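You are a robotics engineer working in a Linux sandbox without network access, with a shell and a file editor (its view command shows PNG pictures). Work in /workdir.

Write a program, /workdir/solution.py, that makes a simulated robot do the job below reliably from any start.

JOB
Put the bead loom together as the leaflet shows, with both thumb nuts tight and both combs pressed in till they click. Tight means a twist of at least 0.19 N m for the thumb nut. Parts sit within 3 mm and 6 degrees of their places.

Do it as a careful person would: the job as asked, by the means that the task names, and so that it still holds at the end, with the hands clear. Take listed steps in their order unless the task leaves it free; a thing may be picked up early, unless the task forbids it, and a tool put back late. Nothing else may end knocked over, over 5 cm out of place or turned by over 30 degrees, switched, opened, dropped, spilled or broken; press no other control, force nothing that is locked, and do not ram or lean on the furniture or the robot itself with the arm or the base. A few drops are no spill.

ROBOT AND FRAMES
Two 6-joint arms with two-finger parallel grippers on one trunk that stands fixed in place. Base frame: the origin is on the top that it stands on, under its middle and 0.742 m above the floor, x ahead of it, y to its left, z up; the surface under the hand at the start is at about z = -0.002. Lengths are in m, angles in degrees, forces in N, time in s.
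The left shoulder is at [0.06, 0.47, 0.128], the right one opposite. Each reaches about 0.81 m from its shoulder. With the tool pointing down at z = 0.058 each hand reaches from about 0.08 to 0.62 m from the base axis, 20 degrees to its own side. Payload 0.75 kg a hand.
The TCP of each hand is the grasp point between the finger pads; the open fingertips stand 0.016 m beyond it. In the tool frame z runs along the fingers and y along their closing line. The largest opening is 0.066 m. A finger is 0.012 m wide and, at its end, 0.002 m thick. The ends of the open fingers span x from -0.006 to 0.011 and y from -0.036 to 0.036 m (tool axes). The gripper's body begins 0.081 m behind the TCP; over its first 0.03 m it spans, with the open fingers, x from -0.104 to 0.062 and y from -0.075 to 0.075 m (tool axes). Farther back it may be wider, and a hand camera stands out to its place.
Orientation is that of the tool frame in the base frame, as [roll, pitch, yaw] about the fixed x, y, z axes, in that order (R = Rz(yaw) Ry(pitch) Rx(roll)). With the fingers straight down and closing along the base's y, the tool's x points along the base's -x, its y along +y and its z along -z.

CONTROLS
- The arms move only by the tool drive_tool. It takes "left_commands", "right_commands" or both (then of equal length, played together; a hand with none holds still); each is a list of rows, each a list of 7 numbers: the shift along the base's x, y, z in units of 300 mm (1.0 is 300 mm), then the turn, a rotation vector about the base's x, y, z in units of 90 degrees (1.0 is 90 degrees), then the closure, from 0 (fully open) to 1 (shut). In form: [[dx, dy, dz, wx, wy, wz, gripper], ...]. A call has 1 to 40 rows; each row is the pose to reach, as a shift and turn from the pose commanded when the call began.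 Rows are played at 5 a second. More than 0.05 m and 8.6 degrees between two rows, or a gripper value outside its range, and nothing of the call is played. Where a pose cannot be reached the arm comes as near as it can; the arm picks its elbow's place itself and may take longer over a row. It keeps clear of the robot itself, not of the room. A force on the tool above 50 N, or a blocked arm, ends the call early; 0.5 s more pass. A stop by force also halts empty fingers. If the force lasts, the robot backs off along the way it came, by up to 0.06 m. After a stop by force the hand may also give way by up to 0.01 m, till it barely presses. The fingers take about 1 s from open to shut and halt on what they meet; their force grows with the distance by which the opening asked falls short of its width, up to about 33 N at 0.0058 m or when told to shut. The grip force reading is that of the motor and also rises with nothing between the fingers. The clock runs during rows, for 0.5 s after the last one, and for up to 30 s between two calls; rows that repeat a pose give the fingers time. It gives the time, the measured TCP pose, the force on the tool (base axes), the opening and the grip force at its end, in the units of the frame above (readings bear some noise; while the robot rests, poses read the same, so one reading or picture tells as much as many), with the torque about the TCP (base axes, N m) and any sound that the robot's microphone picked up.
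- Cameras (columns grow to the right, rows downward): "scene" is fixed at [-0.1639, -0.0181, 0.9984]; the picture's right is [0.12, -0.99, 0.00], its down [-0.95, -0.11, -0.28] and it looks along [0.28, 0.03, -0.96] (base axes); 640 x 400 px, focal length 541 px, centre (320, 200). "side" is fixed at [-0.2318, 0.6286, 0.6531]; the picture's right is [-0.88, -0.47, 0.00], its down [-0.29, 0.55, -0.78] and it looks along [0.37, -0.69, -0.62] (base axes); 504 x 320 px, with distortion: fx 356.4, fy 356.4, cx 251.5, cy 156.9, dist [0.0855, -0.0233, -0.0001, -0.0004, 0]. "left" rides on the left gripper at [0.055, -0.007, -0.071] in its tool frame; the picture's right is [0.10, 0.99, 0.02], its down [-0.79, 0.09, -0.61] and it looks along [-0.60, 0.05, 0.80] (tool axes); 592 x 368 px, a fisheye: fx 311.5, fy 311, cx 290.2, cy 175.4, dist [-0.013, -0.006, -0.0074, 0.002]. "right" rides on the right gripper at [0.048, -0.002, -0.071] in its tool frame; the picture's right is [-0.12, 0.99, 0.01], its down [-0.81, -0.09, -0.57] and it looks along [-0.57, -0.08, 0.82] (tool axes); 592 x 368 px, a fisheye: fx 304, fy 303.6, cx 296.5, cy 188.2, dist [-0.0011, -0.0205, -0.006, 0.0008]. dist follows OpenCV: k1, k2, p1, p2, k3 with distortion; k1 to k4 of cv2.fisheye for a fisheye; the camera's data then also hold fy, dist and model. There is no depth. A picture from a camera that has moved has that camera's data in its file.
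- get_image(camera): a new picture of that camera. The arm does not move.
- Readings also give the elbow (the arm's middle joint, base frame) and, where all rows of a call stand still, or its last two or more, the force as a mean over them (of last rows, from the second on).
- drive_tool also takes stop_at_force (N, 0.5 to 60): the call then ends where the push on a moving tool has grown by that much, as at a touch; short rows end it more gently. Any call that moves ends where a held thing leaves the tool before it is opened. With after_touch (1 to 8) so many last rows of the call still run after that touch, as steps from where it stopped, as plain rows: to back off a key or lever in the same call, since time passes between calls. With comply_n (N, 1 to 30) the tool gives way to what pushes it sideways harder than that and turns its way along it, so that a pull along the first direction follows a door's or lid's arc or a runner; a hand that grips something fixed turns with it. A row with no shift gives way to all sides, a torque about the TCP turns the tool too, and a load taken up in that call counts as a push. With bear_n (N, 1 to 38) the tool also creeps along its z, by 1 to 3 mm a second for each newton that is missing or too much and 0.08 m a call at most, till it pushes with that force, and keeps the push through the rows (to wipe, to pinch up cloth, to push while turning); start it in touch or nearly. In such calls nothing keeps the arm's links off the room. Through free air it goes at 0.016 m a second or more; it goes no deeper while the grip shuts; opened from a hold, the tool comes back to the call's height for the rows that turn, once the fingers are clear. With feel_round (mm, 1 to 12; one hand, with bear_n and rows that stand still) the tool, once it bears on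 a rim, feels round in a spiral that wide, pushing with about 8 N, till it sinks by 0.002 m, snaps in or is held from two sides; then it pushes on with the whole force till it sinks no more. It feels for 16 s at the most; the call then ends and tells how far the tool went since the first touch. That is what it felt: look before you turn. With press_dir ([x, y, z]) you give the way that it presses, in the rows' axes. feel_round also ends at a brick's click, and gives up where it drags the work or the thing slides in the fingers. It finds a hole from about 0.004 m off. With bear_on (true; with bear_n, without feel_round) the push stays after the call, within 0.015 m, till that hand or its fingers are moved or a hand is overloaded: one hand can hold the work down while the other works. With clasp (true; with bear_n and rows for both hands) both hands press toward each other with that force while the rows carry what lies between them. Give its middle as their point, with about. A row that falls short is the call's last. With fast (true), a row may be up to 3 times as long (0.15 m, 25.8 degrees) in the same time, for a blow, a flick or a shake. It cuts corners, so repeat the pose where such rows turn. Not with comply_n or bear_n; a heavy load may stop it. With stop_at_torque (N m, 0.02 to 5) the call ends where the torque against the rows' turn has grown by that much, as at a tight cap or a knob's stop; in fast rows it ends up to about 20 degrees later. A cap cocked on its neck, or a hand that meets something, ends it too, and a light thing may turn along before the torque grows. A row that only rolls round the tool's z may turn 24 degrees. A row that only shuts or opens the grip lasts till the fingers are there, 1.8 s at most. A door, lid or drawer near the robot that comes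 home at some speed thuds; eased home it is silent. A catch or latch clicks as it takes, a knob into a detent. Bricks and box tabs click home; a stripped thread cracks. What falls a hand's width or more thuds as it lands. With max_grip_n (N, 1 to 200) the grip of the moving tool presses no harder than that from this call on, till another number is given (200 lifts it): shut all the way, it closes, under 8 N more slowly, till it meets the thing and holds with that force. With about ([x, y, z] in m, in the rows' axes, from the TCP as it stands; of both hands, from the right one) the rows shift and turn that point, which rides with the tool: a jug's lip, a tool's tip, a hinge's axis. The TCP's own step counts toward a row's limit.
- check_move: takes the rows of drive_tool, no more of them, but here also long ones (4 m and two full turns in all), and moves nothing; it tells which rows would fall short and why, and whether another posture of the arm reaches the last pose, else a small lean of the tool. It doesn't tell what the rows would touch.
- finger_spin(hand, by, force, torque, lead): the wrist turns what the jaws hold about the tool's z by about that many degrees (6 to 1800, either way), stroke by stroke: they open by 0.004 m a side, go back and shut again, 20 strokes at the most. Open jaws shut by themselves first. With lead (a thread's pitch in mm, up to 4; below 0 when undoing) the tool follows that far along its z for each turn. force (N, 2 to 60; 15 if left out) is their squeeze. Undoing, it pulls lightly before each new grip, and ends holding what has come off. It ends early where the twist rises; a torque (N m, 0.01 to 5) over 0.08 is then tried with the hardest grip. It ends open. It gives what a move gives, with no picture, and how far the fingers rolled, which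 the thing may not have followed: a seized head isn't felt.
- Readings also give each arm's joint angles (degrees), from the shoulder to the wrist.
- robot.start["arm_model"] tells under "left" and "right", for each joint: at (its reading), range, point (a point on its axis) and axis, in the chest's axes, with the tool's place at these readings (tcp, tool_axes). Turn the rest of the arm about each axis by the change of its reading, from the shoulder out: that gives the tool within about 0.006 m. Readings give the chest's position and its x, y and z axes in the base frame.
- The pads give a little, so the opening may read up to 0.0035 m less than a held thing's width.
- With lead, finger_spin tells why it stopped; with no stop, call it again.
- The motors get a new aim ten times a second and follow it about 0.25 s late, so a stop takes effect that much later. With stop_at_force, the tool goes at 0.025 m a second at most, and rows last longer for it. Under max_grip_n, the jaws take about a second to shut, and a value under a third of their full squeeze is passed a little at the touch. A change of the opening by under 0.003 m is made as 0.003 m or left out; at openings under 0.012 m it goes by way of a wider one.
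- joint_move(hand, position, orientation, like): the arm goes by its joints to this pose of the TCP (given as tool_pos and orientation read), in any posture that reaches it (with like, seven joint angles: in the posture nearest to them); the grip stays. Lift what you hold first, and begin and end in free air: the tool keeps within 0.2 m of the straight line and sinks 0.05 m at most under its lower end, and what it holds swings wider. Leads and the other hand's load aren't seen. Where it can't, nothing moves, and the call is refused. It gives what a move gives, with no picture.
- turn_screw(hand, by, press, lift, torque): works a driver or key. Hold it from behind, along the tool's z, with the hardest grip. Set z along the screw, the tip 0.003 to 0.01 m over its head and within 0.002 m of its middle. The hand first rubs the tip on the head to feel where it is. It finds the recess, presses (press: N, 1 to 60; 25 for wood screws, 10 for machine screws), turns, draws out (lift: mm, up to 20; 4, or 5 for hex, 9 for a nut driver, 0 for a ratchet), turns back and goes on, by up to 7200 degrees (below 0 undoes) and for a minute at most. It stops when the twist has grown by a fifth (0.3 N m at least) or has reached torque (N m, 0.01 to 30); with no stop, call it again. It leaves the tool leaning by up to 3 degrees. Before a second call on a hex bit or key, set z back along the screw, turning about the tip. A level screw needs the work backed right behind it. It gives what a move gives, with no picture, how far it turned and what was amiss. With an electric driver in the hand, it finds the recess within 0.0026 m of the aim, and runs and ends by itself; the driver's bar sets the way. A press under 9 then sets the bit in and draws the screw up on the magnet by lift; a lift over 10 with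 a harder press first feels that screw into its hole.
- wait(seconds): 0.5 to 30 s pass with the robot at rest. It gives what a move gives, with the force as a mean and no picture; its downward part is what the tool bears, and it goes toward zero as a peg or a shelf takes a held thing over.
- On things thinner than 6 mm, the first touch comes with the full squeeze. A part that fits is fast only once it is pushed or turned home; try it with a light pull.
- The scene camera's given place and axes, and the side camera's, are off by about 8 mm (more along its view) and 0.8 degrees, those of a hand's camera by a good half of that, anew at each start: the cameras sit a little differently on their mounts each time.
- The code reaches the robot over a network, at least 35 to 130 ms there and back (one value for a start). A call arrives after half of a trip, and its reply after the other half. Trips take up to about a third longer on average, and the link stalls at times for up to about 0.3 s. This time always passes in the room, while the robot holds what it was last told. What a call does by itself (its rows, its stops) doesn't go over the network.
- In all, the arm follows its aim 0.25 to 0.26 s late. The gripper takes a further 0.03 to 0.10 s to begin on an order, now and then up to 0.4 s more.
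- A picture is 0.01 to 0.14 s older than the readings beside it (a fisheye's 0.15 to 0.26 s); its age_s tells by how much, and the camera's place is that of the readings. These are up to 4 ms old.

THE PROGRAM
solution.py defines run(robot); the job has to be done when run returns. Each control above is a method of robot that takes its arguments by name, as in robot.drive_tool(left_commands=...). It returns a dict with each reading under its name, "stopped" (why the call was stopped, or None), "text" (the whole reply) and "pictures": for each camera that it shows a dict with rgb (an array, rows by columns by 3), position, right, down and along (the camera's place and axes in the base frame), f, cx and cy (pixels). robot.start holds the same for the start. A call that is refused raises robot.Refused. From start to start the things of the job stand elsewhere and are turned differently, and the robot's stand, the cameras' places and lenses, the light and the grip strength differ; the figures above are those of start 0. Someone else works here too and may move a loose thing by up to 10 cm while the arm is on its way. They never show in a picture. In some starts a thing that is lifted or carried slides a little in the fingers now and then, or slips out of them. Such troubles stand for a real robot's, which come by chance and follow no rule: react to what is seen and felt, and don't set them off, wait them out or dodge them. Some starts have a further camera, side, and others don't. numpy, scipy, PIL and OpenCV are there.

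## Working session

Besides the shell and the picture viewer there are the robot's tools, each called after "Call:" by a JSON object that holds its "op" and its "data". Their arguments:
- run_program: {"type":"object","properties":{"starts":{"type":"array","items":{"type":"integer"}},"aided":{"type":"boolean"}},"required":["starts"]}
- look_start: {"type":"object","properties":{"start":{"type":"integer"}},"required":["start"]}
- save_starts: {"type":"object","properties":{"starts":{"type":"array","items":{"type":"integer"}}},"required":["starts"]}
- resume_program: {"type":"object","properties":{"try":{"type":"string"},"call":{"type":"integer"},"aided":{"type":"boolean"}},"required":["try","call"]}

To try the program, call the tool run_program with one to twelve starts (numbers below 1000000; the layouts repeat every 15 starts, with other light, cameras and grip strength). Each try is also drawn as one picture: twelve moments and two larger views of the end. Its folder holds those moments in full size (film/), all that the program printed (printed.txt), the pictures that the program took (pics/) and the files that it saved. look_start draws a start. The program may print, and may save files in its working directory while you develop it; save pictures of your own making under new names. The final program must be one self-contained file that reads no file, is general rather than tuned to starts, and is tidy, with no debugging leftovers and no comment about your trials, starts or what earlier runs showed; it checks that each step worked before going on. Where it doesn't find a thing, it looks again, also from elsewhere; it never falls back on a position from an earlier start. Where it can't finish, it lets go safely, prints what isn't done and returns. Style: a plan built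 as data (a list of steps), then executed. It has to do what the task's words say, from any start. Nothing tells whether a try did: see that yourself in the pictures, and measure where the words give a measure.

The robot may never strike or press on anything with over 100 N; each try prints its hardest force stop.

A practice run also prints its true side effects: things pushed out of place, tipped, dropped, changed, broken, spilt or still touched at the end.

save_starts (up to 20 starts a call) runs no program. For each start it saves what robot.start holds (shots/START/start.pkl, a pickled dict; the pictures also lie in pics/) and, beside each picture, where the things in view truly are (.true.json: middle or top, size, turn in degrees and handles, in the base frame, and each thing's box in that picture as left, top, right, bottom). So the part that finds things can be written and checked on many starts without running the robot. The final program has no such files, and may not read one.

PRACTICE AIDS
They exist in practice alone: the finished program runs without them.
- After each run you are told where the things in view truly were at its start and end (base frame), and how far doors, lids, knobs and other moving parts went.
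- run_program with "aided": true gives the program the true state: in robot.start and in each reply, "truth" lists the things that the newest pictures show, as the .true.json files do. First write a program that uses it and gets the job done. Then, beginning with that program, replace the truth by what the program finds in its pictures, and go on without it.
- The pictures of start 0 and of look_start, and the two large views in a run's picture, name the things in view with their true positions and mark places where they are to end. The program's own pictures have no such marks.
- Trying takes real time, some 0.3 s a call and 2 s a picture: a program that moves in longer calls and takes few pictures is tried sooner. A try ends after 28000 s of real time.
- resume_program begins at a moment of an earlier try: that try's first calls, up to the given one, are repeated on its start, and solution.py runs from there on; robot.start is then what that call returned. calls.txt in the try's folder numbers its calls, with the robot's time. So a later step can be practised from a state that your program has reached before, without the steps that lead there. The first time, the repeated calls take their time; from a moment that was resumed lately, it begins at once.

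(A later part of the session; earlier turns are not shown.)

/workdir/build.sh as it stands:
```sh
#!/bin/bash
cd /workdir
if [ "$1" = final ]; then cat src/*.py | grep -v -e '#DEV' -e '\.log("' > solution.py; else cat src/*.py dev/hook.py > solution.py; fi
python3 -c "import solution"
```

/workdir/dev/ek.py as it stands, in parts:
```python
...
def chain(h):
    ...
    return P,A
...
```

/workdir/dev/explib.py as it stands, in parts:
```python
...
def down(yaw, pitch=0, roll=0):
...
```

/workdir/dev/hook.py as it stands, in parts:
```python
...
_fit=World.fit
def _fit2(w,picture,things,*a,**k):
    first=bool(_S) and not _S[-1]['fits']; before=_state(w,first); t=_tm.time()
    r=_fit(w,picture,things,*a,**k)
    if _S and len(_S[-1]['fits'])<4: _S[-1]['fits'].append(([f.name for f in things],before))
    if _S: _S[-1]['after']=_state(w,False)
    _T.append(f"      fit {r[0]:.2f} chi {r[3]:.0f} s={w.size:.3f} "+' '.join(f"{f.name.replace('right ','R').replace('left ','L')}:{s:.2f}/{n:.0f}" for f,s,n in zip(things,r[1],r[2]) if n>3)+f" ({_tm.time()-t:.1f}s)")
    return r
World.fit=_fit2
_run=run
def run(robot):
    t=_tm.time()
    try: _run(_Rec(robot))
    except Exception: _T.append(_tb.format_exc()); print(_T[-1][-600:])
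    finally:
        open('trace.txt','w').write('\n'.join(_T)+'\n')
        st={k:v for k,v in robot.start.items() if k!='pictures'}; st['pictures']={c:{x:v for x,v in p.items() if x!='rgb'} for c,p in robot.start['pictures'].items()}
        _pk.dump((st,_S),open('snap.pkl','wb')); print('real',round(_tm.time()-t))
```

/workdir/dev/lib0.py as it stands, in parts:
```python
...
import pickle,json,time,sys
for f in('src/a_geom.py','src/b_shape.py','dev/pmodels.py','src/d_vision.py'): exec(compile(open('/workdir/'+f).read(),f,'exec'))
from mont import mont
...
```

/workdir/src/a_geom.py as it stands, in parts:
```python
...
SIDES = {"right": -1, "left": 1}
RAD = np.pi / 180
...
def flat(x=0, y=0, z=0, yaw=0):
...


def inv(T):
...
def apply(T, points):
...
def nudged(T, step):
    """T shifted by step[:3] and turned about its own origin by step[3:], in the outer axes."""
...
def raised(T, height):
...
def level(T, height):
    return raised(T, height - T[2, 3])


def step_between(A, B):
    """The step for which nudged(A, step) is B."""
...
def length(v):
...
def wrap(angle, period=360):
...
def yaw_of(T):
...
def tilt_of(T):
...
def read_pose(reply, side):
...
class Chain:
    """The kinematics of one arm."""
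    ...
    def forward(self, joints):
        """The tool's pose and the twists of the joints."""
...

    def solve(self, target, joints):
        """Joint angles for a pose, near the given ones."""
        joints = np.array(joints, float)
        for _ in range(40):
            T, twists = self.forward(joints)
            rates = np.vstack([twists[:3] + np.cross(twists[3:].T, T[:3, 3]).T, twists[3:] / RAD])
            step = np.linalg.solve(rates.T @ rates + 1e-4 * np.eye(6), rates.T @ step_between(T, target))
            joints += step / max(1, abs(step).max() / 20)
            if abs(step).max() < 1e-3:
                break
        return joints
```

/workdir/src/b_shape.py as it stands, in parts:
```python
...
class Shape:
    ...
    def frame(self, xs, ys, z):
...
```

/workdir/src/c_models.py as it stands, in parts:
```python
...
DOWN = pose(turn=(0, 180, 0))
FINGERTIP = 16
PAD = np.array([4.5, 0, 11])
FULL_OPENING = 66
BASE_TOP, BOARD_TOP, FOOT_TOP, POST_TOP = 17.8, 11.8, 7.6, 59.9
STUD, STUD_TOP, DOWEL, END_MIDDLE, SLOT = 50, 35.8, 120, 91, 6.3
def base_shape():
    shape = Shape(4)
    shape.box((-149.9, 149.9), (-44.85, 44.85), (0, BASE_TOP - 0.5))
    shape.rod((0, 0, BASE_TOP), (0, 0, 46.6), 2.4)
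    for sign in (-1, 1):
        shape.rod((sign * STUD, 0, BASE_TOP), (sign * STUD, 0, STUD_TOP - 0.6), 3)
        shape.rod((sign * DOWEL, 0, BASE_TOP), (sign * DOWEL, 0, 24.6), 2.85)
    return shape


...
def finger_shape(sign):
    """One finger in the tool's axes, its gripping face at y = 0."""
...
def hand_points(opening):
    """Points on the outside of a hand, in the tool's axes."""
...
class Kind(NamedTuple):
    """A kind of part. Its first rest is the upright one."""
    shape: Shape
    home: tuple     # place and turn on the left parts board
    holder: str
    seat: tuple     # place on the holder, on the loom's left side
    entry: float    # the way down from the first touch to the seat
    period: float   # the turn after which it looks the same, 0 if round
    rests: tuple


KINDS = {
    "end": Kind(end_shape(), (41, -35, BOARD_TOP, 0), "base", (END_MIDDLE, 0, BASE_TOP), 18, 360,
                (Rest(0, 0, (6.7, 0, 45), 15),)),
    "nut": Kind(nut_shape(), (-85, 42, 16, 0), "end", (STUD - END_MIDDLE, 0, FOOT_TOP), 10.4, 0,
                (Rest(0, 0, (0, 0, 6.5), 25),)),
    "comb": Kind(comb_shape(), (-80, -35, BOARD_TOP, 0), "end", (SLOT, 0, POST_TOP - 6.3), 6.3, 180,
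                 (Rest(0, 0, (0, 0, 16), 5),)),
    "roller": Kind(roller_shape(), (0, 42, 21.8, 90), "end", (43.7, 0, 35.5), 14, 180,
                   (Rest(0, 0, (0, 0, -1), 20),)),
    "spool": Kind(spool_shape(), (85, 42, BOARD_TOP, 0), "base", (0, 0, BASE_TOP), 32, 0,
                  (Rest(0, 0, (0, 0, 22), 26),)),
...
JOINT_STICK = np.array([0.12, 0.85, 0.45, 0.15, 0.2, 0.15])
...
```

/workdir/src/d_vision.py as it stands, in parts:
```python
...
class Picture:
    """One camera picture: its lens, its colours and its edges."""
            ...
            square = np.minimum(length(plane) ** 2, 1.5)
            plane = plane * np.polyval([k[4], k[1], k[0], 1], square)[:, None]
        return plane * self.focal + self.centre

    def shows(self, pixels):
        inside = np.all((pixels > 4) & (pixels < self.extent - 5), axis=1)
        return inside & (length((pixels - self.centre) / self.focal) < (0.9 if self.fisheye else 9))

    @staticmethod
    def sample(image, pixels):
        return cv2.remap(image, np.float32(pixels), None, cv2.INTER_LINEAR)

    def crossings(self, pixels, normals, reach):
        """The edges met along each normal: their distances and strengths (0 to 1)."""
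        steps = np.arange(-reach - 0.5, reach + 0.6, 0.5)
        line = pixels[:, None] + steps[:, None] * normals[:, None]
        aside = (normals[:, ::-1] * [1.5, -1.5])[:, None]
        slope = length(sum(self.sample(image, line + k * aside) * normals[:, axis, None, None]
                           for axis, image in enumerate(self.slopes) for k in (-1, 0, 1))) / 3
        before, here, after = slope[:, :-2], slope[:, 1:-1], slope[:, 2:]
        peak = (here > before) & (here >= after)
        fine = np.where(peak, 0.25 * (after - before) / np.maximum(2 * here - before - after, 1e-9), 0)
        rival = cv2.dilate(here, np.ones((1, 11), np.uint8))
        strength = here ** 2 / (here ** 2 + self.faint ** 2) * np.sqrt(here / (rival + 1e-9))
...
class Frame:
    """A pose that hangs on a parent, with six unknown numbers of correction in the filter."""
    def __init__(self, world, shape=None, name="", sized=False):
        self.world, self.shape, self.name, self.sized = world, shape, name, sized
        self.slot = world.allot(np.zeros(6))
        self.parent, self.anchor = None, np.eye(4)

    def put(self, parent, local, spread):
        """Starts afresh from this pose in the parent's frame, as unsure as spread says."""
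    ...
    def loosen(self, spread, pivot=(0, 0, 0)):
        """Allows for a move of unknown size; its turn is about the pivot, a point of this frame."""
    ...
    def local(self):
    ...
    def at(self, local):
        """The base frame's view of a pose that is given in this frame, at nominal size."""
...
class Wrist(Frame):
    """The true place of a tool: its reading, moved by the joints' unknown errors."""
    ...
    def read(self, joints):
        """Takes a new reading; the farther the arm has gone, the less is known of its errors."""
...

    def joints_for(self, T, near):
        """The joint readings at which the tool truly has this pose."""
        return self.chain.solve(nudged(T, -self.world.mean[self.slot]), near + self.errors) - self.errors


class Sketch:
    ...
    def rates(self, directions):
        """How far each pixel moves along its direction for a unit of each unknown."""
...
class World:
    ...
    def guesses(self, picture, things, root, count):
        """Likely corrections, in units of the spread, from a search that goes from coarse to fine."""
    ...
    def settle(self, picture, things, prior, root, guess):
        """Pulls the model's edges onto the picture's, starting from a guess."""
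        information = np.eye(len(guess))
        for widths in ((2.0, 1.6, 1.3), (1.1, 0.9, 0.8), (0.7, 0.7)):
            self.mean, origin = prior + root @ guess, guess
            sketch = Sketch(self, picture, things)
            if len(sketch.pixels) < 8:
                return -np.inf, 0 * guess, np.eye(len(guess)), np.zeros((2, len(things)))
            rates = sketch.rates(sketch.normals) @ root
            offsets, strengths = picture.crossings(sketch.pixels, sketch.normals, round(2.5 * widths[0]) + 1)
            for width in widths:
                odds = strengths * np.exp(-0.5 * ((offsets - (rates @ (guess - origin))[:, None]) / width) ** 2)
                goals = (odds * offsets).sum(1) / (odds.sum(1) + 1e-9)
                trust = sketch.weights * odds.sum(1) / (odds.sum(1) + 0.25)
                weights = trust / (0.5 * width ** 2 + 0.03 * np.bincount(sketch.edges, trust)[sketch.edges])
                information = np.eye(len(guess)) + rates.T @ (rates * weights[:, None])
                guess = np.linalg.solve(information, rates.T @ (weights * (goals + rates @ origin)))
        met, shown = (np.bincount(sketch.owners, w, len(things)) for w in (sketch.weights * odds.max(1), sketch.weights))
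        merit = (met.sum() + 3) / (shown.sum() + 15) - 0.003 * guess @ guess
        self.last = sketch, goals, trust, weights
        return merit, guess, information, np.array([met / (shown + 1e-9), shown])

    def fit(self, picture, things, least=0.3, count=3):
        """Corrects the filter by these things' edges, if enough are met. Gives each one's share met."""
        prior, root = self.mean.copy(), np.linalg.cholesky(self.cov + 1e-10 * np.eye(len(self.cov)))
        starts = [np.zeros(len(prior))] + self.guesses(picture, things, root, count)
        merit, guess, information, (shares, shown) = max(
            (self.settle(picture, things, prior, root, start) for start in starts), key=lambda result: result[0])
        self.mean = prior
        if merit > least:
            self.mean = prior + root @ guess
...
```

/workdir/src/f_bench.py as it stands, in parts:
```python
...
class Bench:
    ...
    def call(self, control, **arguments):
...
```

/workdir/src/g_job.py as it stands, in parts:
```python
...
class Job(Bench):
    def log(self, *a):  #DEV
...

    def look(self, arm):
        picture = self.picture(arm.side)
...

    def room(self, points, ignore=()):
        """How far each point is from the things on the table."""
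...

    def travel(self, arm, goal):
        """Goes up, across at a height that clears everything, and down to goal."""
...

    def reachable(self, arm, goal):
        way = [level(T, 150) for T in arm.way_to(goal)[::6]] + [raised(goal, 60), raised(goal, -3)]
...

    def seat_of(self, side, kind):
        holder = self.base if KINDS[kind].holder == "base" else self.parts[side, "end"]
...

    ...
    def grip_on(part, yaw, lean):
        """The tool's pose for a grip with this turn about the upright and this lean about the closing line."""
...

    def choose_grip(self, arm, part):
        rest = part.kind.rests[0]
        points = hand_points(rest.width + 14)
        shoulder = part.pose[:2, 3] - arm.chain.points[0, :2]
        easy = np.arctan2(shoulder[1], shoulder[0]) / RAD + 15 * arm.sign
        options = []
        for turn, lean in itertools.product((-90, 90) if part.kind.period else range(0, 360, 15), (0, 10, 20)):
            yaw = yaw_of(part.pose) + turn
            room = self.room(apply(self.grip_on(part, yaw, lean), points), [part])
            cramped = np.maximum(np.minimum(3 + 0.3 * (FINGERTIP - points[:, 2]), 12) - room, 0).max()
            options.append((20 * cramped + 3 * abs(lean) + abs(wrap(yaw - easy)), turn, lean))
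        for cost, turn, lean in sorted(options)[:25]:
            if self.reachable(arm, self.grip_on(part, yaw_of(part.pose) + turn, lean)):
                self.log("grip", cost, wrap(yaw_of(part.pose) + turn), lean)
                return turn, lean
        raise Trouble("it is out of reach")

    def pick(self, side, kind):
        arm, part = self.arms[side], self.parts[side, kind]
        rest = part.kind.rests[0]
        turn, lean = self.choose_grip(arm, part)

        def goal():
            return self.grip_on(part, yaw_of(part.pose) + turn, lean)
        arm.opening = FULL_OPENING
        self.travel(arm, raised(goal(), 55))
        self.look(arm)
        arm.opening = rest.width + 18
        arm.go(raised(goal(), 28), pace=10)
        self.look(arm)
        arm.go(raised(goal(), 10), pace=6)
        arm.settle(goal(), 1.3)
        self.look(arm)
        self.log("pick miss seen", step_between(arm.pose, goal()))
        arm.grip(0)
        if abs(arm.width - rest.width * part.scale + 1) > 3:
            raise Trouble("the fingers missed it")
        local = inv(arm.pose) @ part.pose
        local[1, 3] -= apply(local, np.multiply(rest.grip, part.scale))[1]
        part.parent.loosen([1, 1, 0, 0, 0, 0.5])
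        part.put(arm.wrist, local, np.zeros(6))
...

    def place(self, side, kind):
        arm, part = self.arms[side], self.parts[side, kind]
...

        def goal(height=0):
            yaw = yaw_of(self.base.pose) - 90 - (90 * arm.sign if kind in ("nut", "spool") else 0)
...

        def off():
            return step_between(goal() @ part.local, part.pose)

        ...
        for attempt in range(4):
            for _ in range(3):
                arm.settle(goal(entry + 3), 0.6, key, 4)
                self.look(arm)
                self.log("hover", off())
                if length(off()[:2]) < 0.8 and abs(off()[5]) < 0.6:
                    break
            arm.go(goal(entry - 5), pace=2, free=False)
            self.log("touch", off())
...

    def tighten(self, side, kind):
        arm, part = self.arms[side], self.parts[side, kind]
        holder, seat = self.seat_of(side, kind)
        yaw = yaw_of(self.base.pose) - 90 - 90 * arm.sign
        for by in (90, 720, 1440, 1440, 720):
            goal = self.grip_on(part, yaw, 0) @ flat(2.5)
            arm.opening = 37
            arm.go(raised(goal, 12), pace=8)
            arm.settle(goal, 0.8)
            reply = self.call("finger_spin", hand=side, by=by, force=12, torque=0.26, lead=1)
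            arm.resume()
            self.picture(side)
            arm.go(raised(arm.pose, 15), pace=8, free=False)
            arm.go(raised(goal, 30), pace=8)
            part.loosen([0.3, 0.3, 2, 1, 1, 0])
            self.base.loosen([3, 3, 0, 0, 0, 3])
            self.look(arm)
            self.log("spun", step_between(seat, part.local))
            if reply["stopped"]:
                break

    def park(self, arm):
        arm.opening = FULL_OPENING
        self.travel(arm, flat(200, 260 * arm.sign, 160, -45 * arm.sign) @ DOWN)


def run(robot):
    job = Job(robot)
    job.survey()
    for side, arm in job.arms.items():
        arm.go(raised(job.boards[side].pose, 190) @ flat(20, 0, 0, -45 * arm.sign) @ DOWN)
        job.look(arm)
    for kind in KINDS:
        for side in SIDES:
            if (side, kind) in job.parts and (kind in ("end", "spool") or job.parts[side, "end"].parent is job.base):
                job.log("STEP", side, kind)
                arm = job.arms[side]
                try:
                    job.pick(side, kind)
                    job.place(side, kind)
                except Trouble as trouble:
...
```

```bash
cd /workdir && python3 - <<'EOF'
s=open('src/a_geom.py').read()
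s=s.replace('''    def solve(self, target, joints):
        """Joint angles for a pose, near the given ones."""
''','''    def solve(self, target, joints, wrist=False):
        """Joint angles for a pose, near the given ones; the wrist alone gives only x, y and yaw."""
''')
s=s.replace('''            step = np.linalg.solve(rates.T @ rates''','''            if wrist:
                rates[2:5] = rates[:, :3] = 0
            step = np.linalg.solve(rates.T @ rates''')
open('src/a_geom.py','w').write(s)

s=open('src/d_vision.py').read()
s=s.replace("def joints_for(self, T, near):","def joints_for(self, T, near, wrist=False):").replace("near + self.errors) - self.errors","near + self.errors, wrist) - self.errors")
a=s.index("    def fit(self")
s=s[:a]+'''    def fit(self, picture, things, least=0.4, count=3):
        """Corrects the filter by these things' edges, if enough are met; notes each one's share met."""
        prior, root = self.mean.copy(), np.linalg.cholesky(self.cov + 1e-10 * np.eye(len(self.cov)))
        starts = [np.zeros(len(prior))] + self.guesses(picture, things, root, count)
        merit, guess, information, (shares, shown) = max(
            (self.settle(picture, things, prior, root, start) for start in starts), key=lambda result: result[0])
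        self.mean = prior
        if merit > least:
            self.mean = prior + root @ guess
            self.cov = root @ np.linalg.solve(information, root.T)
        for thing, share, amount in zip(things, shares, shown):
            thing.share, thing.shown = share * (merit > least), amount
        self.report = merit, shares, shown, guess @ guess  #DEV
        return merit

    def save(self):
        return self.mean.copy(), self.cov.copy(), [(t.parent, t.anchor, t.share, t.shown) for t in self.things]

    def restore(self, saved):
        self.mean, self.cov = saved[0].copy(), saved[1].copy()
        for thing, state in zip(self.things, saved[2]):
            thing.parent, thing.anchor, thing.share, thing.shown = state
'''
s=s.replace("        self.last = sketch, goals, trust, weights\n","        self.last = sketch, goals, trust, weights  #DEV\n")
s=s.replace("        self.parent, self.anchor = None, np.eye(4)\n","        self.parent, self.anchor = None, np.eye(4)\n        self.share = self.shown = 0\n")
open('src/d_vision.py','w').write(s)

s=open('dev/hook.py').read()
s=s.replace("    r=_fit(w,picture,things,*a,**k)\n","    m=_fit(w,picture,things,*a,**k); r=w.report\n").replace("    return r\nWorld.fit","    return m\nWorld.fit")
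s=s.replace("_pk.dump((st,_S),open('snap.pkl','wb'));","_pk.dump((st,_S),open('snap.pkl','wb')); _pk.dump(_J,open('joints.pkl','wb'));")
s=s.replace("_run=run\n","""_J=[]; _go=Arm.go
def _go2(a,*g,**k):
    q=a.wrist.joints.copy(); r=_go(a,*g,**k); _J.append((_G['n'],a.side,k,q,a.wrist.joints.copy(),a.aim.copy(),a.wound.copy(),r['stopped'])); return r
Arm.go=_go2
_run=run
""")
open('dev/hook.py','w').write(s)

s=open('src/c_models.py').read()
s=s.replace("= 17.8, 11.8, 7.6, 59.9","= 18.7, 11.8, 7.6, 59.9").replace("(0, BASE_TOP - 0.5))","(0, 17.3))")
s=s.replace('''    period: float   # the turn after which it looks the same, 0 if round
''','''    twins: list     # the turns after which it is the same
''')
s=s.replace('''KINDS = {
''','''def twins(yaws, spins=(0,)):
    return [flat(yaw=yaw) @ pose(turn=(0, spin, 0)) for yaw in yaws for spin in spins]


ROUND = twins(range(0, 360, 10))
KINDS = {
''')
s=s.replace("BASE_TOP), 18, 360,","BASE_TOP), 17.6, twins([0]),").replace("FOOT_TOP), 10.4, 0,","FOOT_TOP), 10.4, ROUND,").replace("6.3), 6.3, 180,","6.3), 6.3, twins([0, 180]),").replace("35.5), 14, 180,","35.5), 14, twins([0, 180], range(-20, 21, 5)),").replace("BASE_TOP), 32, 0,","BASE_TOP), 31.5, ROUND,")
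s=s.replace("(0, 0, -1), 20)","(0, 0, 0), 20)")
open('src/c_models.py','w').write(s)
EOF
cat > src/e_arm.py <<'EOF'


# ---------------------------------------------------------------- moving

class Trouble(Exception):
    """A step did not work out."""


class Arm:
    """One arm, moved in true coordinates with its joints' friction and sag allowed for."""

    def __init__(self, bench, side):
        world, start = bench.world, bench.robot.start
        self.bench, self.side, self.sign = bench, side, SIDES[side]
        self.chain = Chain(start, side)
        self.wrist = Wrist(world, self.chain)
        self.aim = self.chain.zero
        self.lag, self.wound, self.lessons = np.zeros(6), np.zeros(6), 0
        self.opening = self.width = FULL_OPENING
        self.load = None
        world.cameras[side] = Frame(world)
        mount = inv(self.chain.tool) @ Picture(side, start["pictures"][side]).given
        world.cameras[side].put(self.wrist, mount, [3.5, 3, 5, 0.3, 0.3, 0.35])
        self.fingers = [Frame(world, finger_shape(sign), "finger") for sign in (-1, 1)]
        world.things += self.fingers

    @property
    def pose(self):
        return self.wrist.pose

    def note(self, reply):
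        rough = np.array(reply[self.side + "_joint angles"])[self.chain.used]
        self.wrist.read(self.chain.solve(read_pose(reply, self.side), rough))
        self.width = reply[self.side + "_grip_width"] * 1000
        for sign, finger in zip((-1, 1), self.fingers):
            finger.put(self.wrist, flat(y=sign * self.width / 2), [0, 0.05, 0, 0, 0, 0])

    def rows(self, aims):
        """The rows that lead from the present aim through these joint angles."""
        order, closure = self.chain.forward(self.aim)[0], float(np.clip(1 - self.opening / FULL_OPENING, 0, 1))
        steps = [step_between(order, self.chain.forward(aim)[0]) for aim in aims]
        return {self.side + "_commands": [(step / np.repeat([300, 90], 3)).tolist() + [closure] for step in steps]}

    def play(self, aims, **options):
        """Aims the joints at these angles in turn, adding rows where two lie too far apart."""
        queue = []
        for a, b in zip([self.aim] + aims, aims):
            step = step_between(self.chain.forward(a)[0], self.chain.forward(b)[0]) / (3 if options.get("fast") else 1)
            queue += list(np.linspace(a, b, int(max(length(step[:3]) / 46, length(step[3:]) / 8)) + 2)[1:])
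        while queue:
            batch = list(itertools.takewhile(lambda aim: abs(aim - self.aim)[[0, 3, 5]].sum() < 160, queue[:40]))
            reply = self.bench.call("drive_tool", **self.rows(batch), **options)
            self.aim, queue = batch[-1], queue[len(batch):]
            if reply["stopped"] or "out of reach" in reply["text"]:
                self.aim, self.wound, self.lessons = self.wrist.joints + self.lag, np.zeros(6), 0
            if reply["stopped"]:
                break
        return reply

    def go(self, *goals, pace=30, swing=7, rest=1, free=True, wrist=False, **options):
        """Moves along straight lines by pace and swing a row; a free move also learns the arm's lag."""
        here, joints, aims = self.pose, self.wrist.joints, []
        moved = np.arange(6) >= 3 * wrist
        for goal in goals:
            step = step_between(here, goal)
            count = int(max(length(step[:3]) / pace, length(step[3:]) / swing)) + 1
            for i in range(count):
                before, joints = joints, self.wrist.joints_for(nudged(here, step * (i + 1) / count), joints, wrist)
                self.wound = np.clip(self.wound + 8 * (joints - before), -JOINT_STICK, JOINT_STICK)
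                aims.append(np.where(moved, joints + self.lag + self.wound, self.aim))
            here = goal
        self.lessons *= np.exp(-length((joints - self.wrist.joints)[:5]) / 15)
        reply = self.play(aims + aims[-1:] * rest, **options)
        if free and not reply["stopped"] and "out of reach" not in reply["text"]:
            self.bench.log("short", step_between(self.pose, here)[:3], self.lessons)
            self.lessons += 1
            self.lag = self.lag + moved * (joints - self.wrist.joints) / (self.lessons + 0.3)
        return reply

    def way_to(self, goal):
        """Poses on the straight line to goal, turning the way round that the wrist allows."""
        start, end = self.wrist.joints, self.wrist.joints_for(goal, self.wrist.joints)
        end[5] = wrap(end[5])
        count = int(max(length(goal[:3, 3] - self.pose[:3, 3]) / 29, abs(end - start)[3:].max() / 6.5)) + 1
        way = []
        for share in np.linspace(0, 1, count + 1)[:-1]:
            way.append(self.chain.forward(start + share * (end - start) + self.wrist.errors)[0])
            way[-1][:3, 3] = (1 - share) * self.pose[:3, 3] + share * goal[:3, 3]
        return way + [goal]

    def trim(self, goal, within, point=PAD):
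        """Lines a point of the tool up with its place in goal; the wrist does it, as it sticks least."""
        for _ in range(5):
            miss, turn = apply(goal, point) - apply(self.pose, point), step_between(self.pose, goal)[5]
            if length(miss[:2]) < within and abs(turn) < within:
                break
            self.go(nudged(self.pose, [*miss[:2], 0, 0, 0, turn]), wrist=True)

    def lower(self, goal, within):
        """Comes down to goal's height, going up again first if it has come too low."""
        for _ in range(4):
            if self.pose[2, 3] < goal[2, 3]:
                self.go(raised(goal, 10), free=False, rest=0)
            self.go(goal, pace=4)
            if abs(self.pose[2, 3] - goal[2, 3]) < within:
                break

    def bear(self, force, rows=10, **options):
        """Presses straight down."""
        return self.play([self.aim] * rows, bear_n=force, **options)

    def grip(self, opening, **options):
        self.opening = opening
        return self.play([self.aim], **options)
EOF
python3 - <<'EOF'
s=open('/workdir/src/g_job.py').read()
a=s.index("    def look(self"); b=s.index("    def room(")
s=s[:a]+'''    def look(self, arm, thing=None):
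        """Looks with a hand's camera. Tells whether thing is seen, where it was or near there."""
        world, picture, things = self.world, self.picture(arm.side), self.family(self.table)[1:]
        before, tries = world.save(), []
        for spread in (0, 4, 12):
            world.restore(before)
            if spread:
                thing.loosen([spread, spread, 0, 0, 0, 0.7 * spread])
            merit = world.fit(picture, things)
            family = self.family(thing or self.table)
            share = sum(t.share * t.shown for t in family) / (sum(t.shown for t in family) + 1)
            tries.append((merit + share - 0.05 * (spread > 0), share, world.save()))
            if not thing or share > 0.58:
                break
        _, share, after = max(tries, key=lambda entry: entry[0])
        world.restore(after if share > 0.45 else tries[0][2])
        if arm.load:
            world.fit(picture, [arm.load])
        return share > 0.45

'''+s[b:]
a=s.index("    def reachable("); b=s.index("    def seat_of")
s=s[:a]+'''    @staticmethod
    def reachable(arm, goal):
        aims = [arm.wrist.joints]
        for T in [level(T, 170) for T in arm.way_to(goal)[::6]] + [goal @ flat(z=-50), raised(goal, -6)]:
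            aims.append(arm.wrist.joints_for(T, aims[-1]))
        return "short" not in arm.bench.robot.check_move(**arm.rows(aims[1:] + arm.lag))["text"]

'''+s[b:]
a=s.index("    @staticmethod\n    def grip_on"); b=s.index("        arm.grip(0)\n")
s=s[:a]+'''    def choose_grip(self, arm, part):
        """The best pose of the tool for taking the part, in the part's frame."""
        rest = part.kind.rests[0]
        points = hand_points(rest.width + 8)
        wanted = np.minimum(0.5 + 0.3 * (FINGERTIP - points[:, 2]), 12)
        shoulder = part.pose[:2, 3] - arm.chain.points[0, :2]
        easy = np.arctan2(shoulder[1], shoulder[0]) / RAD + 15 * arm.sign
        options = []
        for twin, turn, lean in itertools.product(part.kind.twins, (-90, 90), range(-20, 31, 10)):
            grip = pose(np.multiply(rest.grip, part.scale)) @ twin @ flat(yaw=turn) @ pose(turn=(0, lean, 0)) @ DOWN @ pose(-PAD)
            tool = part.pose @ grip
            cramped = np.maximum(wanted - self.room(apply(tool, points), [part]), 0).max()
            cost = 10 * cramped + 3 * tilt_of(tool @ DOWN) + 0.5 * abs(wrap(yaw_of(tool) - easy))
            if all(abs(cost - other) > 1e-6 for other, _ in options):
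                options.append((cost, grip @ flat(z=-min(cramped, 3))))
        for cost, grip in sorted(options, key=lambda option: option[0])[:60]:
            if self.reachable(arm, part.pose @ grip):
                self.log("grip", cost, yaw_of(part.pose @ grip), (part.pose @ grip)[:3, 2] / RAD, grip[:3, 3])
                return grip
        raise Trouble("it is out of reach")

    def pick(self, side, kind):
        arm, part = self.arms[side], self.parts[side, kind]
        rest = part.kind.rests[0]
        grip = self.choose_grip(arm, part)

        def goal(back=0):
            return part.pose @ grip @ flat(z=-back)
        arm.opening = FULL_OPENING
        self.travel(arm, goal(50))
        self.look(arm, part)
        arm.opening = rest.width + 16
        arm.go(goal(22), pace=10)
        self.look(arm, part)
        arm.go(goal(12), pace=6)
        arm.trim(goal(12), 2)
        arm.opening = rest.width + 9
        arm.lower(goal(), 1.3)
        arm.trim(goal(), 1)
'''+s[b:]
s=s.replace("        arm.grip(0)\n","        arm.grip(0, max_grip_n=200)\n")
a=s.index("        def goal(height=0):"); b=s.index("        def off():")
s=s[:a]+'''        easy = flat(yaw=yaw_of(self.base.pose) - 90 - (90 * arm.sign if kind in ("nut", "spool") else 0)) @ DOWN
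        seat = min((seat @ twin for twin in part.kind.twins),
                   key=lambda T: length(step_between(easy, holder.at(T) @ inv(part.local))[3:]))

        def goal(height=0):
            return raised(holder.at(seat) @ inv(part.local), height)

'''+s[b:]
a=s.index("    def place(")
head,tail=s[:a],s[a:]
tail=tail.replace("self.look(arm)","self.look(arm, self.base)")
tail=tail.replace('''            for _ in range(3):
                arm.settle(goal(entry + 3), 0.6, key, 4)
                self.look(arm, self.base)
                self.log("hover", off())
                if length(off()[:2]) < 0.8 and abs(off()[5]) < 0.6:
                    break
''','''            arm.lower(goal(entry + 3), 1.8)
            arm.trim(goal(entry + 3), 1.5, key)
            self.look(arm, self.base)
            self.log("hover", off())
            arm.trim(goal(entry + 3), 0.5, key)
            self.log("trimmed", off())
''')
a=tail.index("    def tighten("); b=tail.index("    def park(")
tail=tail[:a]+'''    def tighten(self, side, kind):
        arm, part = self.arms[side], self.parts[side, kind]
        holder, seat = self.seat_of(side, kind)
        width = 26 * part.scale + 8
        points = hand_points(width)
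        points = points[points[:, 2] < -5]

        def goal(turn=0):
            lift = np.clip(part.local[2, 3] - FOOT_TOP - 2, 0, 6) + 7.5
            return holder.at(raised(seat, lift)) @ flat(yaw=180 + turn) @ DOWN @ pose(-PAD)

        def arc(start, end, step):
            return [goal(turn) for turn in np.linspace(start, end, int(abs(end - start) / step) + 2)[1:]]

        def now():
            return step_between(goal(), arm.pose)[5]
        arm.opening = width
        arm.go(raised(goal(), 14), pace=8)
        for stroke in range(60):
            if stroke % 6 == 0:
                arm.lower(goal(), 1.5)
                sweep = max([20] + [a for a in range(20, 61, 4) if all(
                    self.room(apply(goal(t), points), [part]).min() > 3 for t in (-a, a))])
                self.log("sweep", sweep)
            arm.go(*arc(now(), sweep, 20), swing=24, wrist=True, fast=True)
            self.log("at", step_between(arm.pose, goal(sweep)))
            arm.grip(0, max_grip_n=10)
            reply = arm.go(*arc(sweep, -sweep, 7), swing=8, wrist=True, free=False, stop_at_torque=0.12)
            if reply["stopped"]:
                break
            arm.grip(width)
            if stroke % 6 == 5:
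                arm.go(*arc(now(), 0, 20), swing=24, wrist=True, fast=True)
                part.loosen([0.3, 0.3, 2, 1, 1, 0])
                self.base.loosen([2, 2, 0, 0, 0, 2])
                self.look(arm, self.base)
                self.log("spun", step_between(seat, part.local))
        arm.grip(width)
        arm.go(*arc(now(), sweep, 20), swing=24, wrist=True, fast=True)
        self.base.loosen([2, 2, 0, 0, 0, 2])
        part.loosen([0.3, 0.3, 2, 1, 1, 0])
        self.look(arm, self.base)
        self.log("snug", step_between(seat, part.local))
        arm.trim(goal(sweep), 0.8)
        arm.grip(0, max_grip_n=200)
        if side == "right":
            for _ in range(22):
                reply = arm.play([arm.aim + [0, 0, 0, 0, 0, 2]])
                self.log("turned", now())
                if abs(reply[side + "_moment"][2]) > 0.9 or "heard" in reply["text"]:
                    break
        else:
            arm.go(*arc(sweep, -sweep, 2), wrist=True, free=False, stop_at_torque=0.25)
            self.log("turned", now())
        arm.grip(width)
        arm.go(raised(arm.pose, 40), pace=8)
        self.base.loosen([3, 3, 0, 0, 0, 6])
        self.look(arm, self.base)

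'''+tail[b:]
open('/workdir/src/g_job.py','w').write(head+tail)
EOF
./build.sh
```

```text
(no output)
```

Call:
{"op": "run_program", "data": {"starts": [0,7], "aided": true}}

```text
start 0: the program ran to its end; ended at 45 s after 31 calls; force stops 0; side effects: the hand isn't clear of lm end; picture: runs/009_start0/film.png
truly, at the start (base frame, m): loom base middle [0.138, 0.01, 0.024], turned -85.0 degrees; loom end middle [0.181, 0.246, 0.042], turned 8.0 degrees; roller middle [0.127, 0.32, 0.02], turned -82.0 degrees; loom end middle [0.236, -0.221, 0.042], turned 1.0 degrees; roller middle [0.194, -0.302, 0.02], turned -89.0 degrees; thread spool middle [0.283, -0.3, 0.031], turned -89.0 degrees; warp comb middle [0.056, 0.228, 0.022], turned 8.0 degrees; thumb nut middle [0.039, 0.307, 0.022], turned 98.0 degrees; warp comb middle [0.109, -0.223, 0.022], turned 1.0 degrees; thumb nut middle [0.105, -0.304, 0.022], turned 91.0 degrees; loom leaflet middle [0.421, 0.037, 0.13], turned -87.0 degrees; right loom parts board middle [0.193, -0.258, 0.008], turned -89.0 degrees; brooch back middle [0.361, 0.37, 0.033], turned -84.0 degrees; left loom parts board middle [0.134, 0.276, 0.008], turned -82.0 degrees; wire jig plate middle [0.451, -0.324, 0.006], turned -84.0 degrees; steel bench block middle [0.361, 0.37, 0.011], turned -84.0 degrees
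truly, at the end (base frame, m): loom base middle [0.138, 0.01, 0.024], turned -85.0 degrees; loom end middle [0.181, 0.246, 0.042], turned 8.0 degrees; roller middle [0.127, 0.32, 0.02], turned -82.0 degrees; loom end middle [0.146, -0.085, 0.05], turned -86.0 degrees; roller middle [0.194, -0.302, 0.02], turned -89.0 degrees; thread spool middle [0.283, -0.3, 0.031], turned -89.0 degrees; warp comb middle [0.056, 0.228, 0.022], turned 8.0 degrees; thumb nut middle [0.039, 0.307, 0.022], turned 98.0 degrees; warp comb middle [0.109, -0.223, 0.022], turned 1.0 degrees; thumb nut middle [0.105, -0.304, 0.022], turned 91.0 degrees; left loom parts board middle [0.134, 0.276, 0.008], turned -82.0 degrees; right loom parts board middle [0.193, -0.258, 0.008], turned -89.0 degrees; loom leaflet middle [0.421, 0.037, 0.13], turned -87.0 degrees; brooch back middle [0.361, 0.37, 0.033], turned -84.0 degrees; steel bench block middle [0.361, 0.37, 0.011], turned -84.0 degrees; wire jig plate middle [0.451, -0.324, 0.006], turned -84.0 degrees
Traceback (most recent call last):
  File "solution.py", line 1245, in run
    try: _run(_Rec(robot))
         ~~~~^^^^^^^^^^^^^
  File "solution.py", line 1183, in run
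    job.place(side, kind)
    ~~~~~~~~~^^^^^^^^^^^^
  File "solution.py", line 1100, in place
    arm.go(raised(self.grip_on(part, yaw_of(arm.pose), 0), 45), pace=10)
                  ^^^^^^^^^^^^
AttributeError: 'Job' object has no attribute 'grip_on'

real 43

start 7: the program ran to its end; ended at 42 s after 29 calls; force stops 0; side effects: the hand isn't clear of lm end; picture: runs/009_start7/film.png
truly, at the start (base frame, m): loom base middle [0.157, 0.026, 0.022], turned -107.0 degrees; loom end middle [0.171, 0.262, 0.039], turned 8.0 degrees; roller middle [0.12, 0.331, 0.019], turned -82.0 degrees; loom end middle [0.216, -0.216, 0.039], turned 5.0 degrees; roller middle [0.182, -0.296, 0.019], turned -85.0 degrees; thread spool middle [0.266, -0.288, 0.029], turned -85.0 degrees; warp comb middle [0.053, 0.245, 0.02], turned 8.0 degrees; thumb nut middle [0.037, 0.319, 0.02], turned 98.0 degrees; warp comb middle [0.097, -0.227, 0.02], turned 5.0 degrees; thumb nut middle [0.099, -0.303, 0.02], turned 95.0 degrees; loom leaflet middle [0.41, 0.069, 0.13], turned -87.0 degrees; brooch back middle [0.366, 0.371, 0.034], turned -86.0 degrees; steel bench block middle [0.366, 0.371, 0.011], turned -86.0 degrees; right loom parts board middle [0.179, -0.254, 0.007], turned -85.0 degrees; left loom parts board middle [0.126, 0.29, 0.007], turned -82.0 degrees; wire jig plate middle [0.43, -0.327, 0.005], turned -86.0 degrees
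truly, at the end (base frame, m): loom base middle [0.157, 0.026, 0.022], turned -107.0 degrees; loom end middle [0.171, 0.262, 0.039], turned 8.0 degrees; roller middle [0.12, 0.331, 0.019], turned -82.0 degrees; loom end middle [0.132, -0.06, 0.046], turned -107.0 degrees; roller middle [0.182, -0.296, 0.019], turned -85.0 degrees; thread spool middle [0.266, -0.288, 0.029], turned -85.0 degrees; warp comb middle [0.053, 0.245, 0.02], turned 8.0 degrees; thumb nut middle [0.037, 0.319, 0.02], turned 98.0 degrees; warp comb middle [0.097, -0.227, 0.02], turned 5.0 degrees; thumb nut middle [0.099, -0.303, 0.02], turned 95.0 degrees; left loom parts board middle [0.126, 0.29, 0.007], turned -82.0 degrees; right loom parts board middle [0.179, -0.254, 0.007], turned -85.0 degrees; brooch back middle [0.366, 0.371, 0.034], turned -86.0 degrees; steel bench block middle [0.366, 0.371, 0.011], turned -86.0 degrees; loom leaflet middle [0.41, 0.069, 0.13], turned -87.0 degrees; wire jig plate middle [0.43, -0.327, 0.005], turned -86.0 degrees
Traceback (most recent call last):
  File "solution.py", line 1245, in run
    try: _run(_Rec(robot))
         ~~~~^^^^^^^^^^^^^
  File "solution.py", line 1183, in run
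    job.place(side, kind)
    ~~~~~~~~~^^^^^^^^^^^^
  File "solution.py", line 1100, in place
    arm.go(raised(self.grip_on(part, yaw_of(arm.pose), 0), 45), pace=10)
                  ^^^^^^^^^^^^
AttributeError: 'Job' object has no attribute 'grip_on'

real 41
```

```bash
cd /workdir && python3 - <<'EOF'
s=open('src/g_job.py').read()
s=s.replace("arm.go(raised(self.grip_on(part, yaw_of(arm.pose), 0), 45), pace=10)","arm.go(raised(arm.pose, 15), pace=10)")
open('src/g_job.py','w').write(s)
open('dev/lint.py','w').write('''import ast,builtins,sys,numpy as np,cv2
t=ast.parse(open('/workdir/solution.py').read().split('# ---- development')[0]); d=set(); u=set(); nd=set(dir(builtins)); nu=set()
for n in ast.walk(t):
    if isinstance(n,(ast.FunctionDef,ast.ClassDef)): d.add(n.name); nd.add(n.name)
    if isinstance(n,ast.arg): nd.add(n.arg)
    if isinstance(n,ast.alias): nd.add(n.asname or n.name)
    if isinstance(n,ast.ExceptHandler): nd.add(n.name)
    if isinstance(n,ast.Name): (nd if isinstance(n.ctx,ast.Store) else nu).add(n.id)
    if isinstance(n,ast.Attribute): (d if isinstance(n.ctx,ast.Store) else u).add(n.attr)
import itertools
from scipy.spatial.transform import Rotation
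lib=set().union(*map(dir,(np,np.ndarray,np.linalg,np.random,np.random.Generator,cv2,itertools,Rotation,list,dict,str,set)))|{'equations','start','check_move','get_image','Refused'}
print('undefined',u-d-nd-lib,nu-nd,'unused',d-u-nu-{'__init__','run'},{n for n in nd-nu-u-set(dir(builtins)) if n and n not in d and n!='_'})
''')
EOF
echo 'python3 dev/lint.py' >> build.sh; ./build.sh; ls -l --time-style=full-iso runs/009_*/pics/000_scene.png runs/009_*/trace.txt runs/009_*/solution.py| cut -c30-
```

```text
undefined set() set() unused {'limits', 'report', 'last'} {'JOINT_SAG', 'attempt'}
38 1970-01-01 00:00:00.000000000 +0000 runs/009_start0/pics/000_scene.png
87 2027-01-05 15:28:44.570912770 +0000 runs/009_start0/solution.py
52 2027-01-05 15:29:28.144390746 +0000 runs/009_start0/trace.txt
32 1970-01-01 00:00:00.000000000 +0000 runs/009_start7/pics/000_scene.png
87 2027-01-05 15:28:46.599138160 +0000 runs/009_start7/solution.py
36 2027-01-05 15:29:28.605933396 +0000 runs/009_start7/trace.txt
```

Call:
{"op": "run_program", "data": {"starts": [0,7], "aided": true}}

```text
start 0: the program ran to its end; ended at 896 s after 581 calls; force stops 1, the hardest at 51 N; side effects: none; picture: runs/010_start0/film.png
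truly, at the start (base frame, m): loom base middle [0.138, 0.01, 0.024], turned -85.0 degrees; loom end middle [0.181, 0.246, 0.042], turned 8.0 degrees; roller middle [0.127, 0.32, 0.02], turned -82.0 degrees; loom end middle [0.236, -0.221, 0.042], turned 1.0 degrees; roller middle [0.194, -0.302, 0.02], turned -89.0 degrees; thread spool middle [0.283, -0.3, 0.031], turned -89.0 degrees; warp comb middle [0.056, 0.228, 0.022], turned 8.0 degrees; thumb nut middle [0.039, 0.307, 0.022], turned 98.0 degrees; warp comb middle [0.109, -0.223, 0.022], turned 1.0 degrees; thumb nut middle [0.105, -0.304, 0.022], turned 91.0 degrees; loom leaflet middle [0.421, 0.037, 0.13], turned -87.0 degrees; right loom parts board middle [0.193, -0.258, 0.008], turned -89.0 degrees; brooch back middle [0.361, 0.37, 0.033], turned -84.0 degrees; left loom parts board middle [0.134, 0.276, 0.008], turned -82.0 degrees; wire jig plate middle [0.451, -0.324, 0.006], turned -84.0 degrees; steel bench block middle [0.361, 0.37, 0.011], turned -84.0 degrees
truly, at the end (base frame, m): loom base middle [0.134, 0.032, 0.024], turned -89.0 degrees; loom end middle [0.132, 0.128, 0.05], turned 91.0 degrees; roller middle [0.13, 0.174, 0.056], turned -89.0 degrees; loom end middle [0.136, -0.063, 0.05], turned -90.0 degrees; roller middle [0.137, -0.109, 0.056], turned -90.0 degrees; thread spool middle [0.134, 0.032, 0.039], turned -15.0 degrees; warp comb middle [0.132, 0.135, 0.086], turned 92.0 degrees; thumb nut middle [0.133, 0.084, 0.034], turned 97.0 degrees; warp comb middle [0.136, -0.069, 0.086], turned -90.0 degrees; thumb nut middle [0.135, -0.02, 0.037], turned -52.0 degrees; right loom parts board middle [0.194, -0.257, 0.008], turned -89.0 degrees; left loom parts board middle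 [0.133, 0.278, 0.008], turned -83.0 degrees; brooch back middle [0.361, 0.37, 0.033], turned -84.0 degrees; steel bench block middle [0.361, 0.37, 0.011], turned -84.0 degrees; wire jig plate middle [0.451, -0.324, 0.006], turned -84.0 degrees; loom leaflet middle [0.421, 0.037, 0.13], turned -87.0 degrees
real 916

start 7: the program ran to its end; ended at 539 s after 353 calls; force stops 4, the hardest at 65 N; side effects: none; picture: runs/010_start7/film.png
truly, at the start (base frame, m): loom base middle [0.157, 0.026, 0.022], turned -107.0 degrees; loom end middle [0.171, 0.262, 0.039], turned 8.0 degrees; roller middle [0.12, 0.331, 0.019], turned -82.0 degrees; loom end middle [0.216, -0.216, 0.039], turned 5.0 degrees; roller middle [0.182, -0.296, 0.019], turned -85.0 degrees; thread spool middle [0.266, -0.288, 0.029], turned -85.0 degrees; warp comb middle [0.053, 0.245, 0.02], turned 8.0 degrees; thumb nut middle [0.037, 0.319, 0.02], turned 98.0 degrees; warp comb middle [0.097, -0.227, 0.02], turned 5.0 degrees; thumb nut middle [0.099, -0.303, 0.02], turned 95.0 degrees; loom leaflet middle [0.41, 0.069, 0.13], turned -87.0 degrees; brooch back middle [0.366, 0.371, 0.034], turned -86.0 degrees; steel bench block middle [0.366, 0.371, 0.011], turned -86.0 degrees; right loom parts board middle [0.179, -0.254, 0.007], turned -85.0 degrees; left loom parts board middle [0.126, 0.29, 0.007], turned -82.0 degrees; wire jig plate middle [0.43, -0.327, 0.005], turned -86.0 degrees
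truly, at the end (base frame, m): loom base middle [0.174, 0.044, 0.022], turned -114.0 degrees; loom end middle [0.097, 0.28, 0.039], turned 11.0 degrees; roller middle [0.107, 0.329, 0.019], turned -82.0 degrees; loom end middle [0.138, -0.039, 0.046], turned -114.0 degrees; roller middle [0.12, -0.079, 0.056], turned -119.0 degrees; thread spool middle [0.174, 0.044, 0.037], turned -44.0 degrees; warp comb middle [0.039, 0.243, 0.02], turned 8.0 degrees; thumb nut middle [0.024, 0.317, 0.02], turned 98.0 degrees; warp comb middle [0.135, -0.045, 0.08], turned -114.0 degrees; thumb nut middle [0.154, -0.001, 0.032], turned -5.0 degrees; right loom parts board middle [0.178, -0.255, 0.007], turned -85.0 degrees; left loom parts board middle [0.112, 0.288, 0.007], turned -82.0 degrees; brooch back middle [0.366, 0.371, 0.034], turned -86.0 degrees; steel bench block middle [0.366, 0.371, 0.011], turned -86.0 degrees; loom leaflet middle [0.41, 0.069, 0.13], turned -87.0 degrees; wire jig plate middle [0.43, -0.327, 0.005], turned -86.0 degrees
real 570
```

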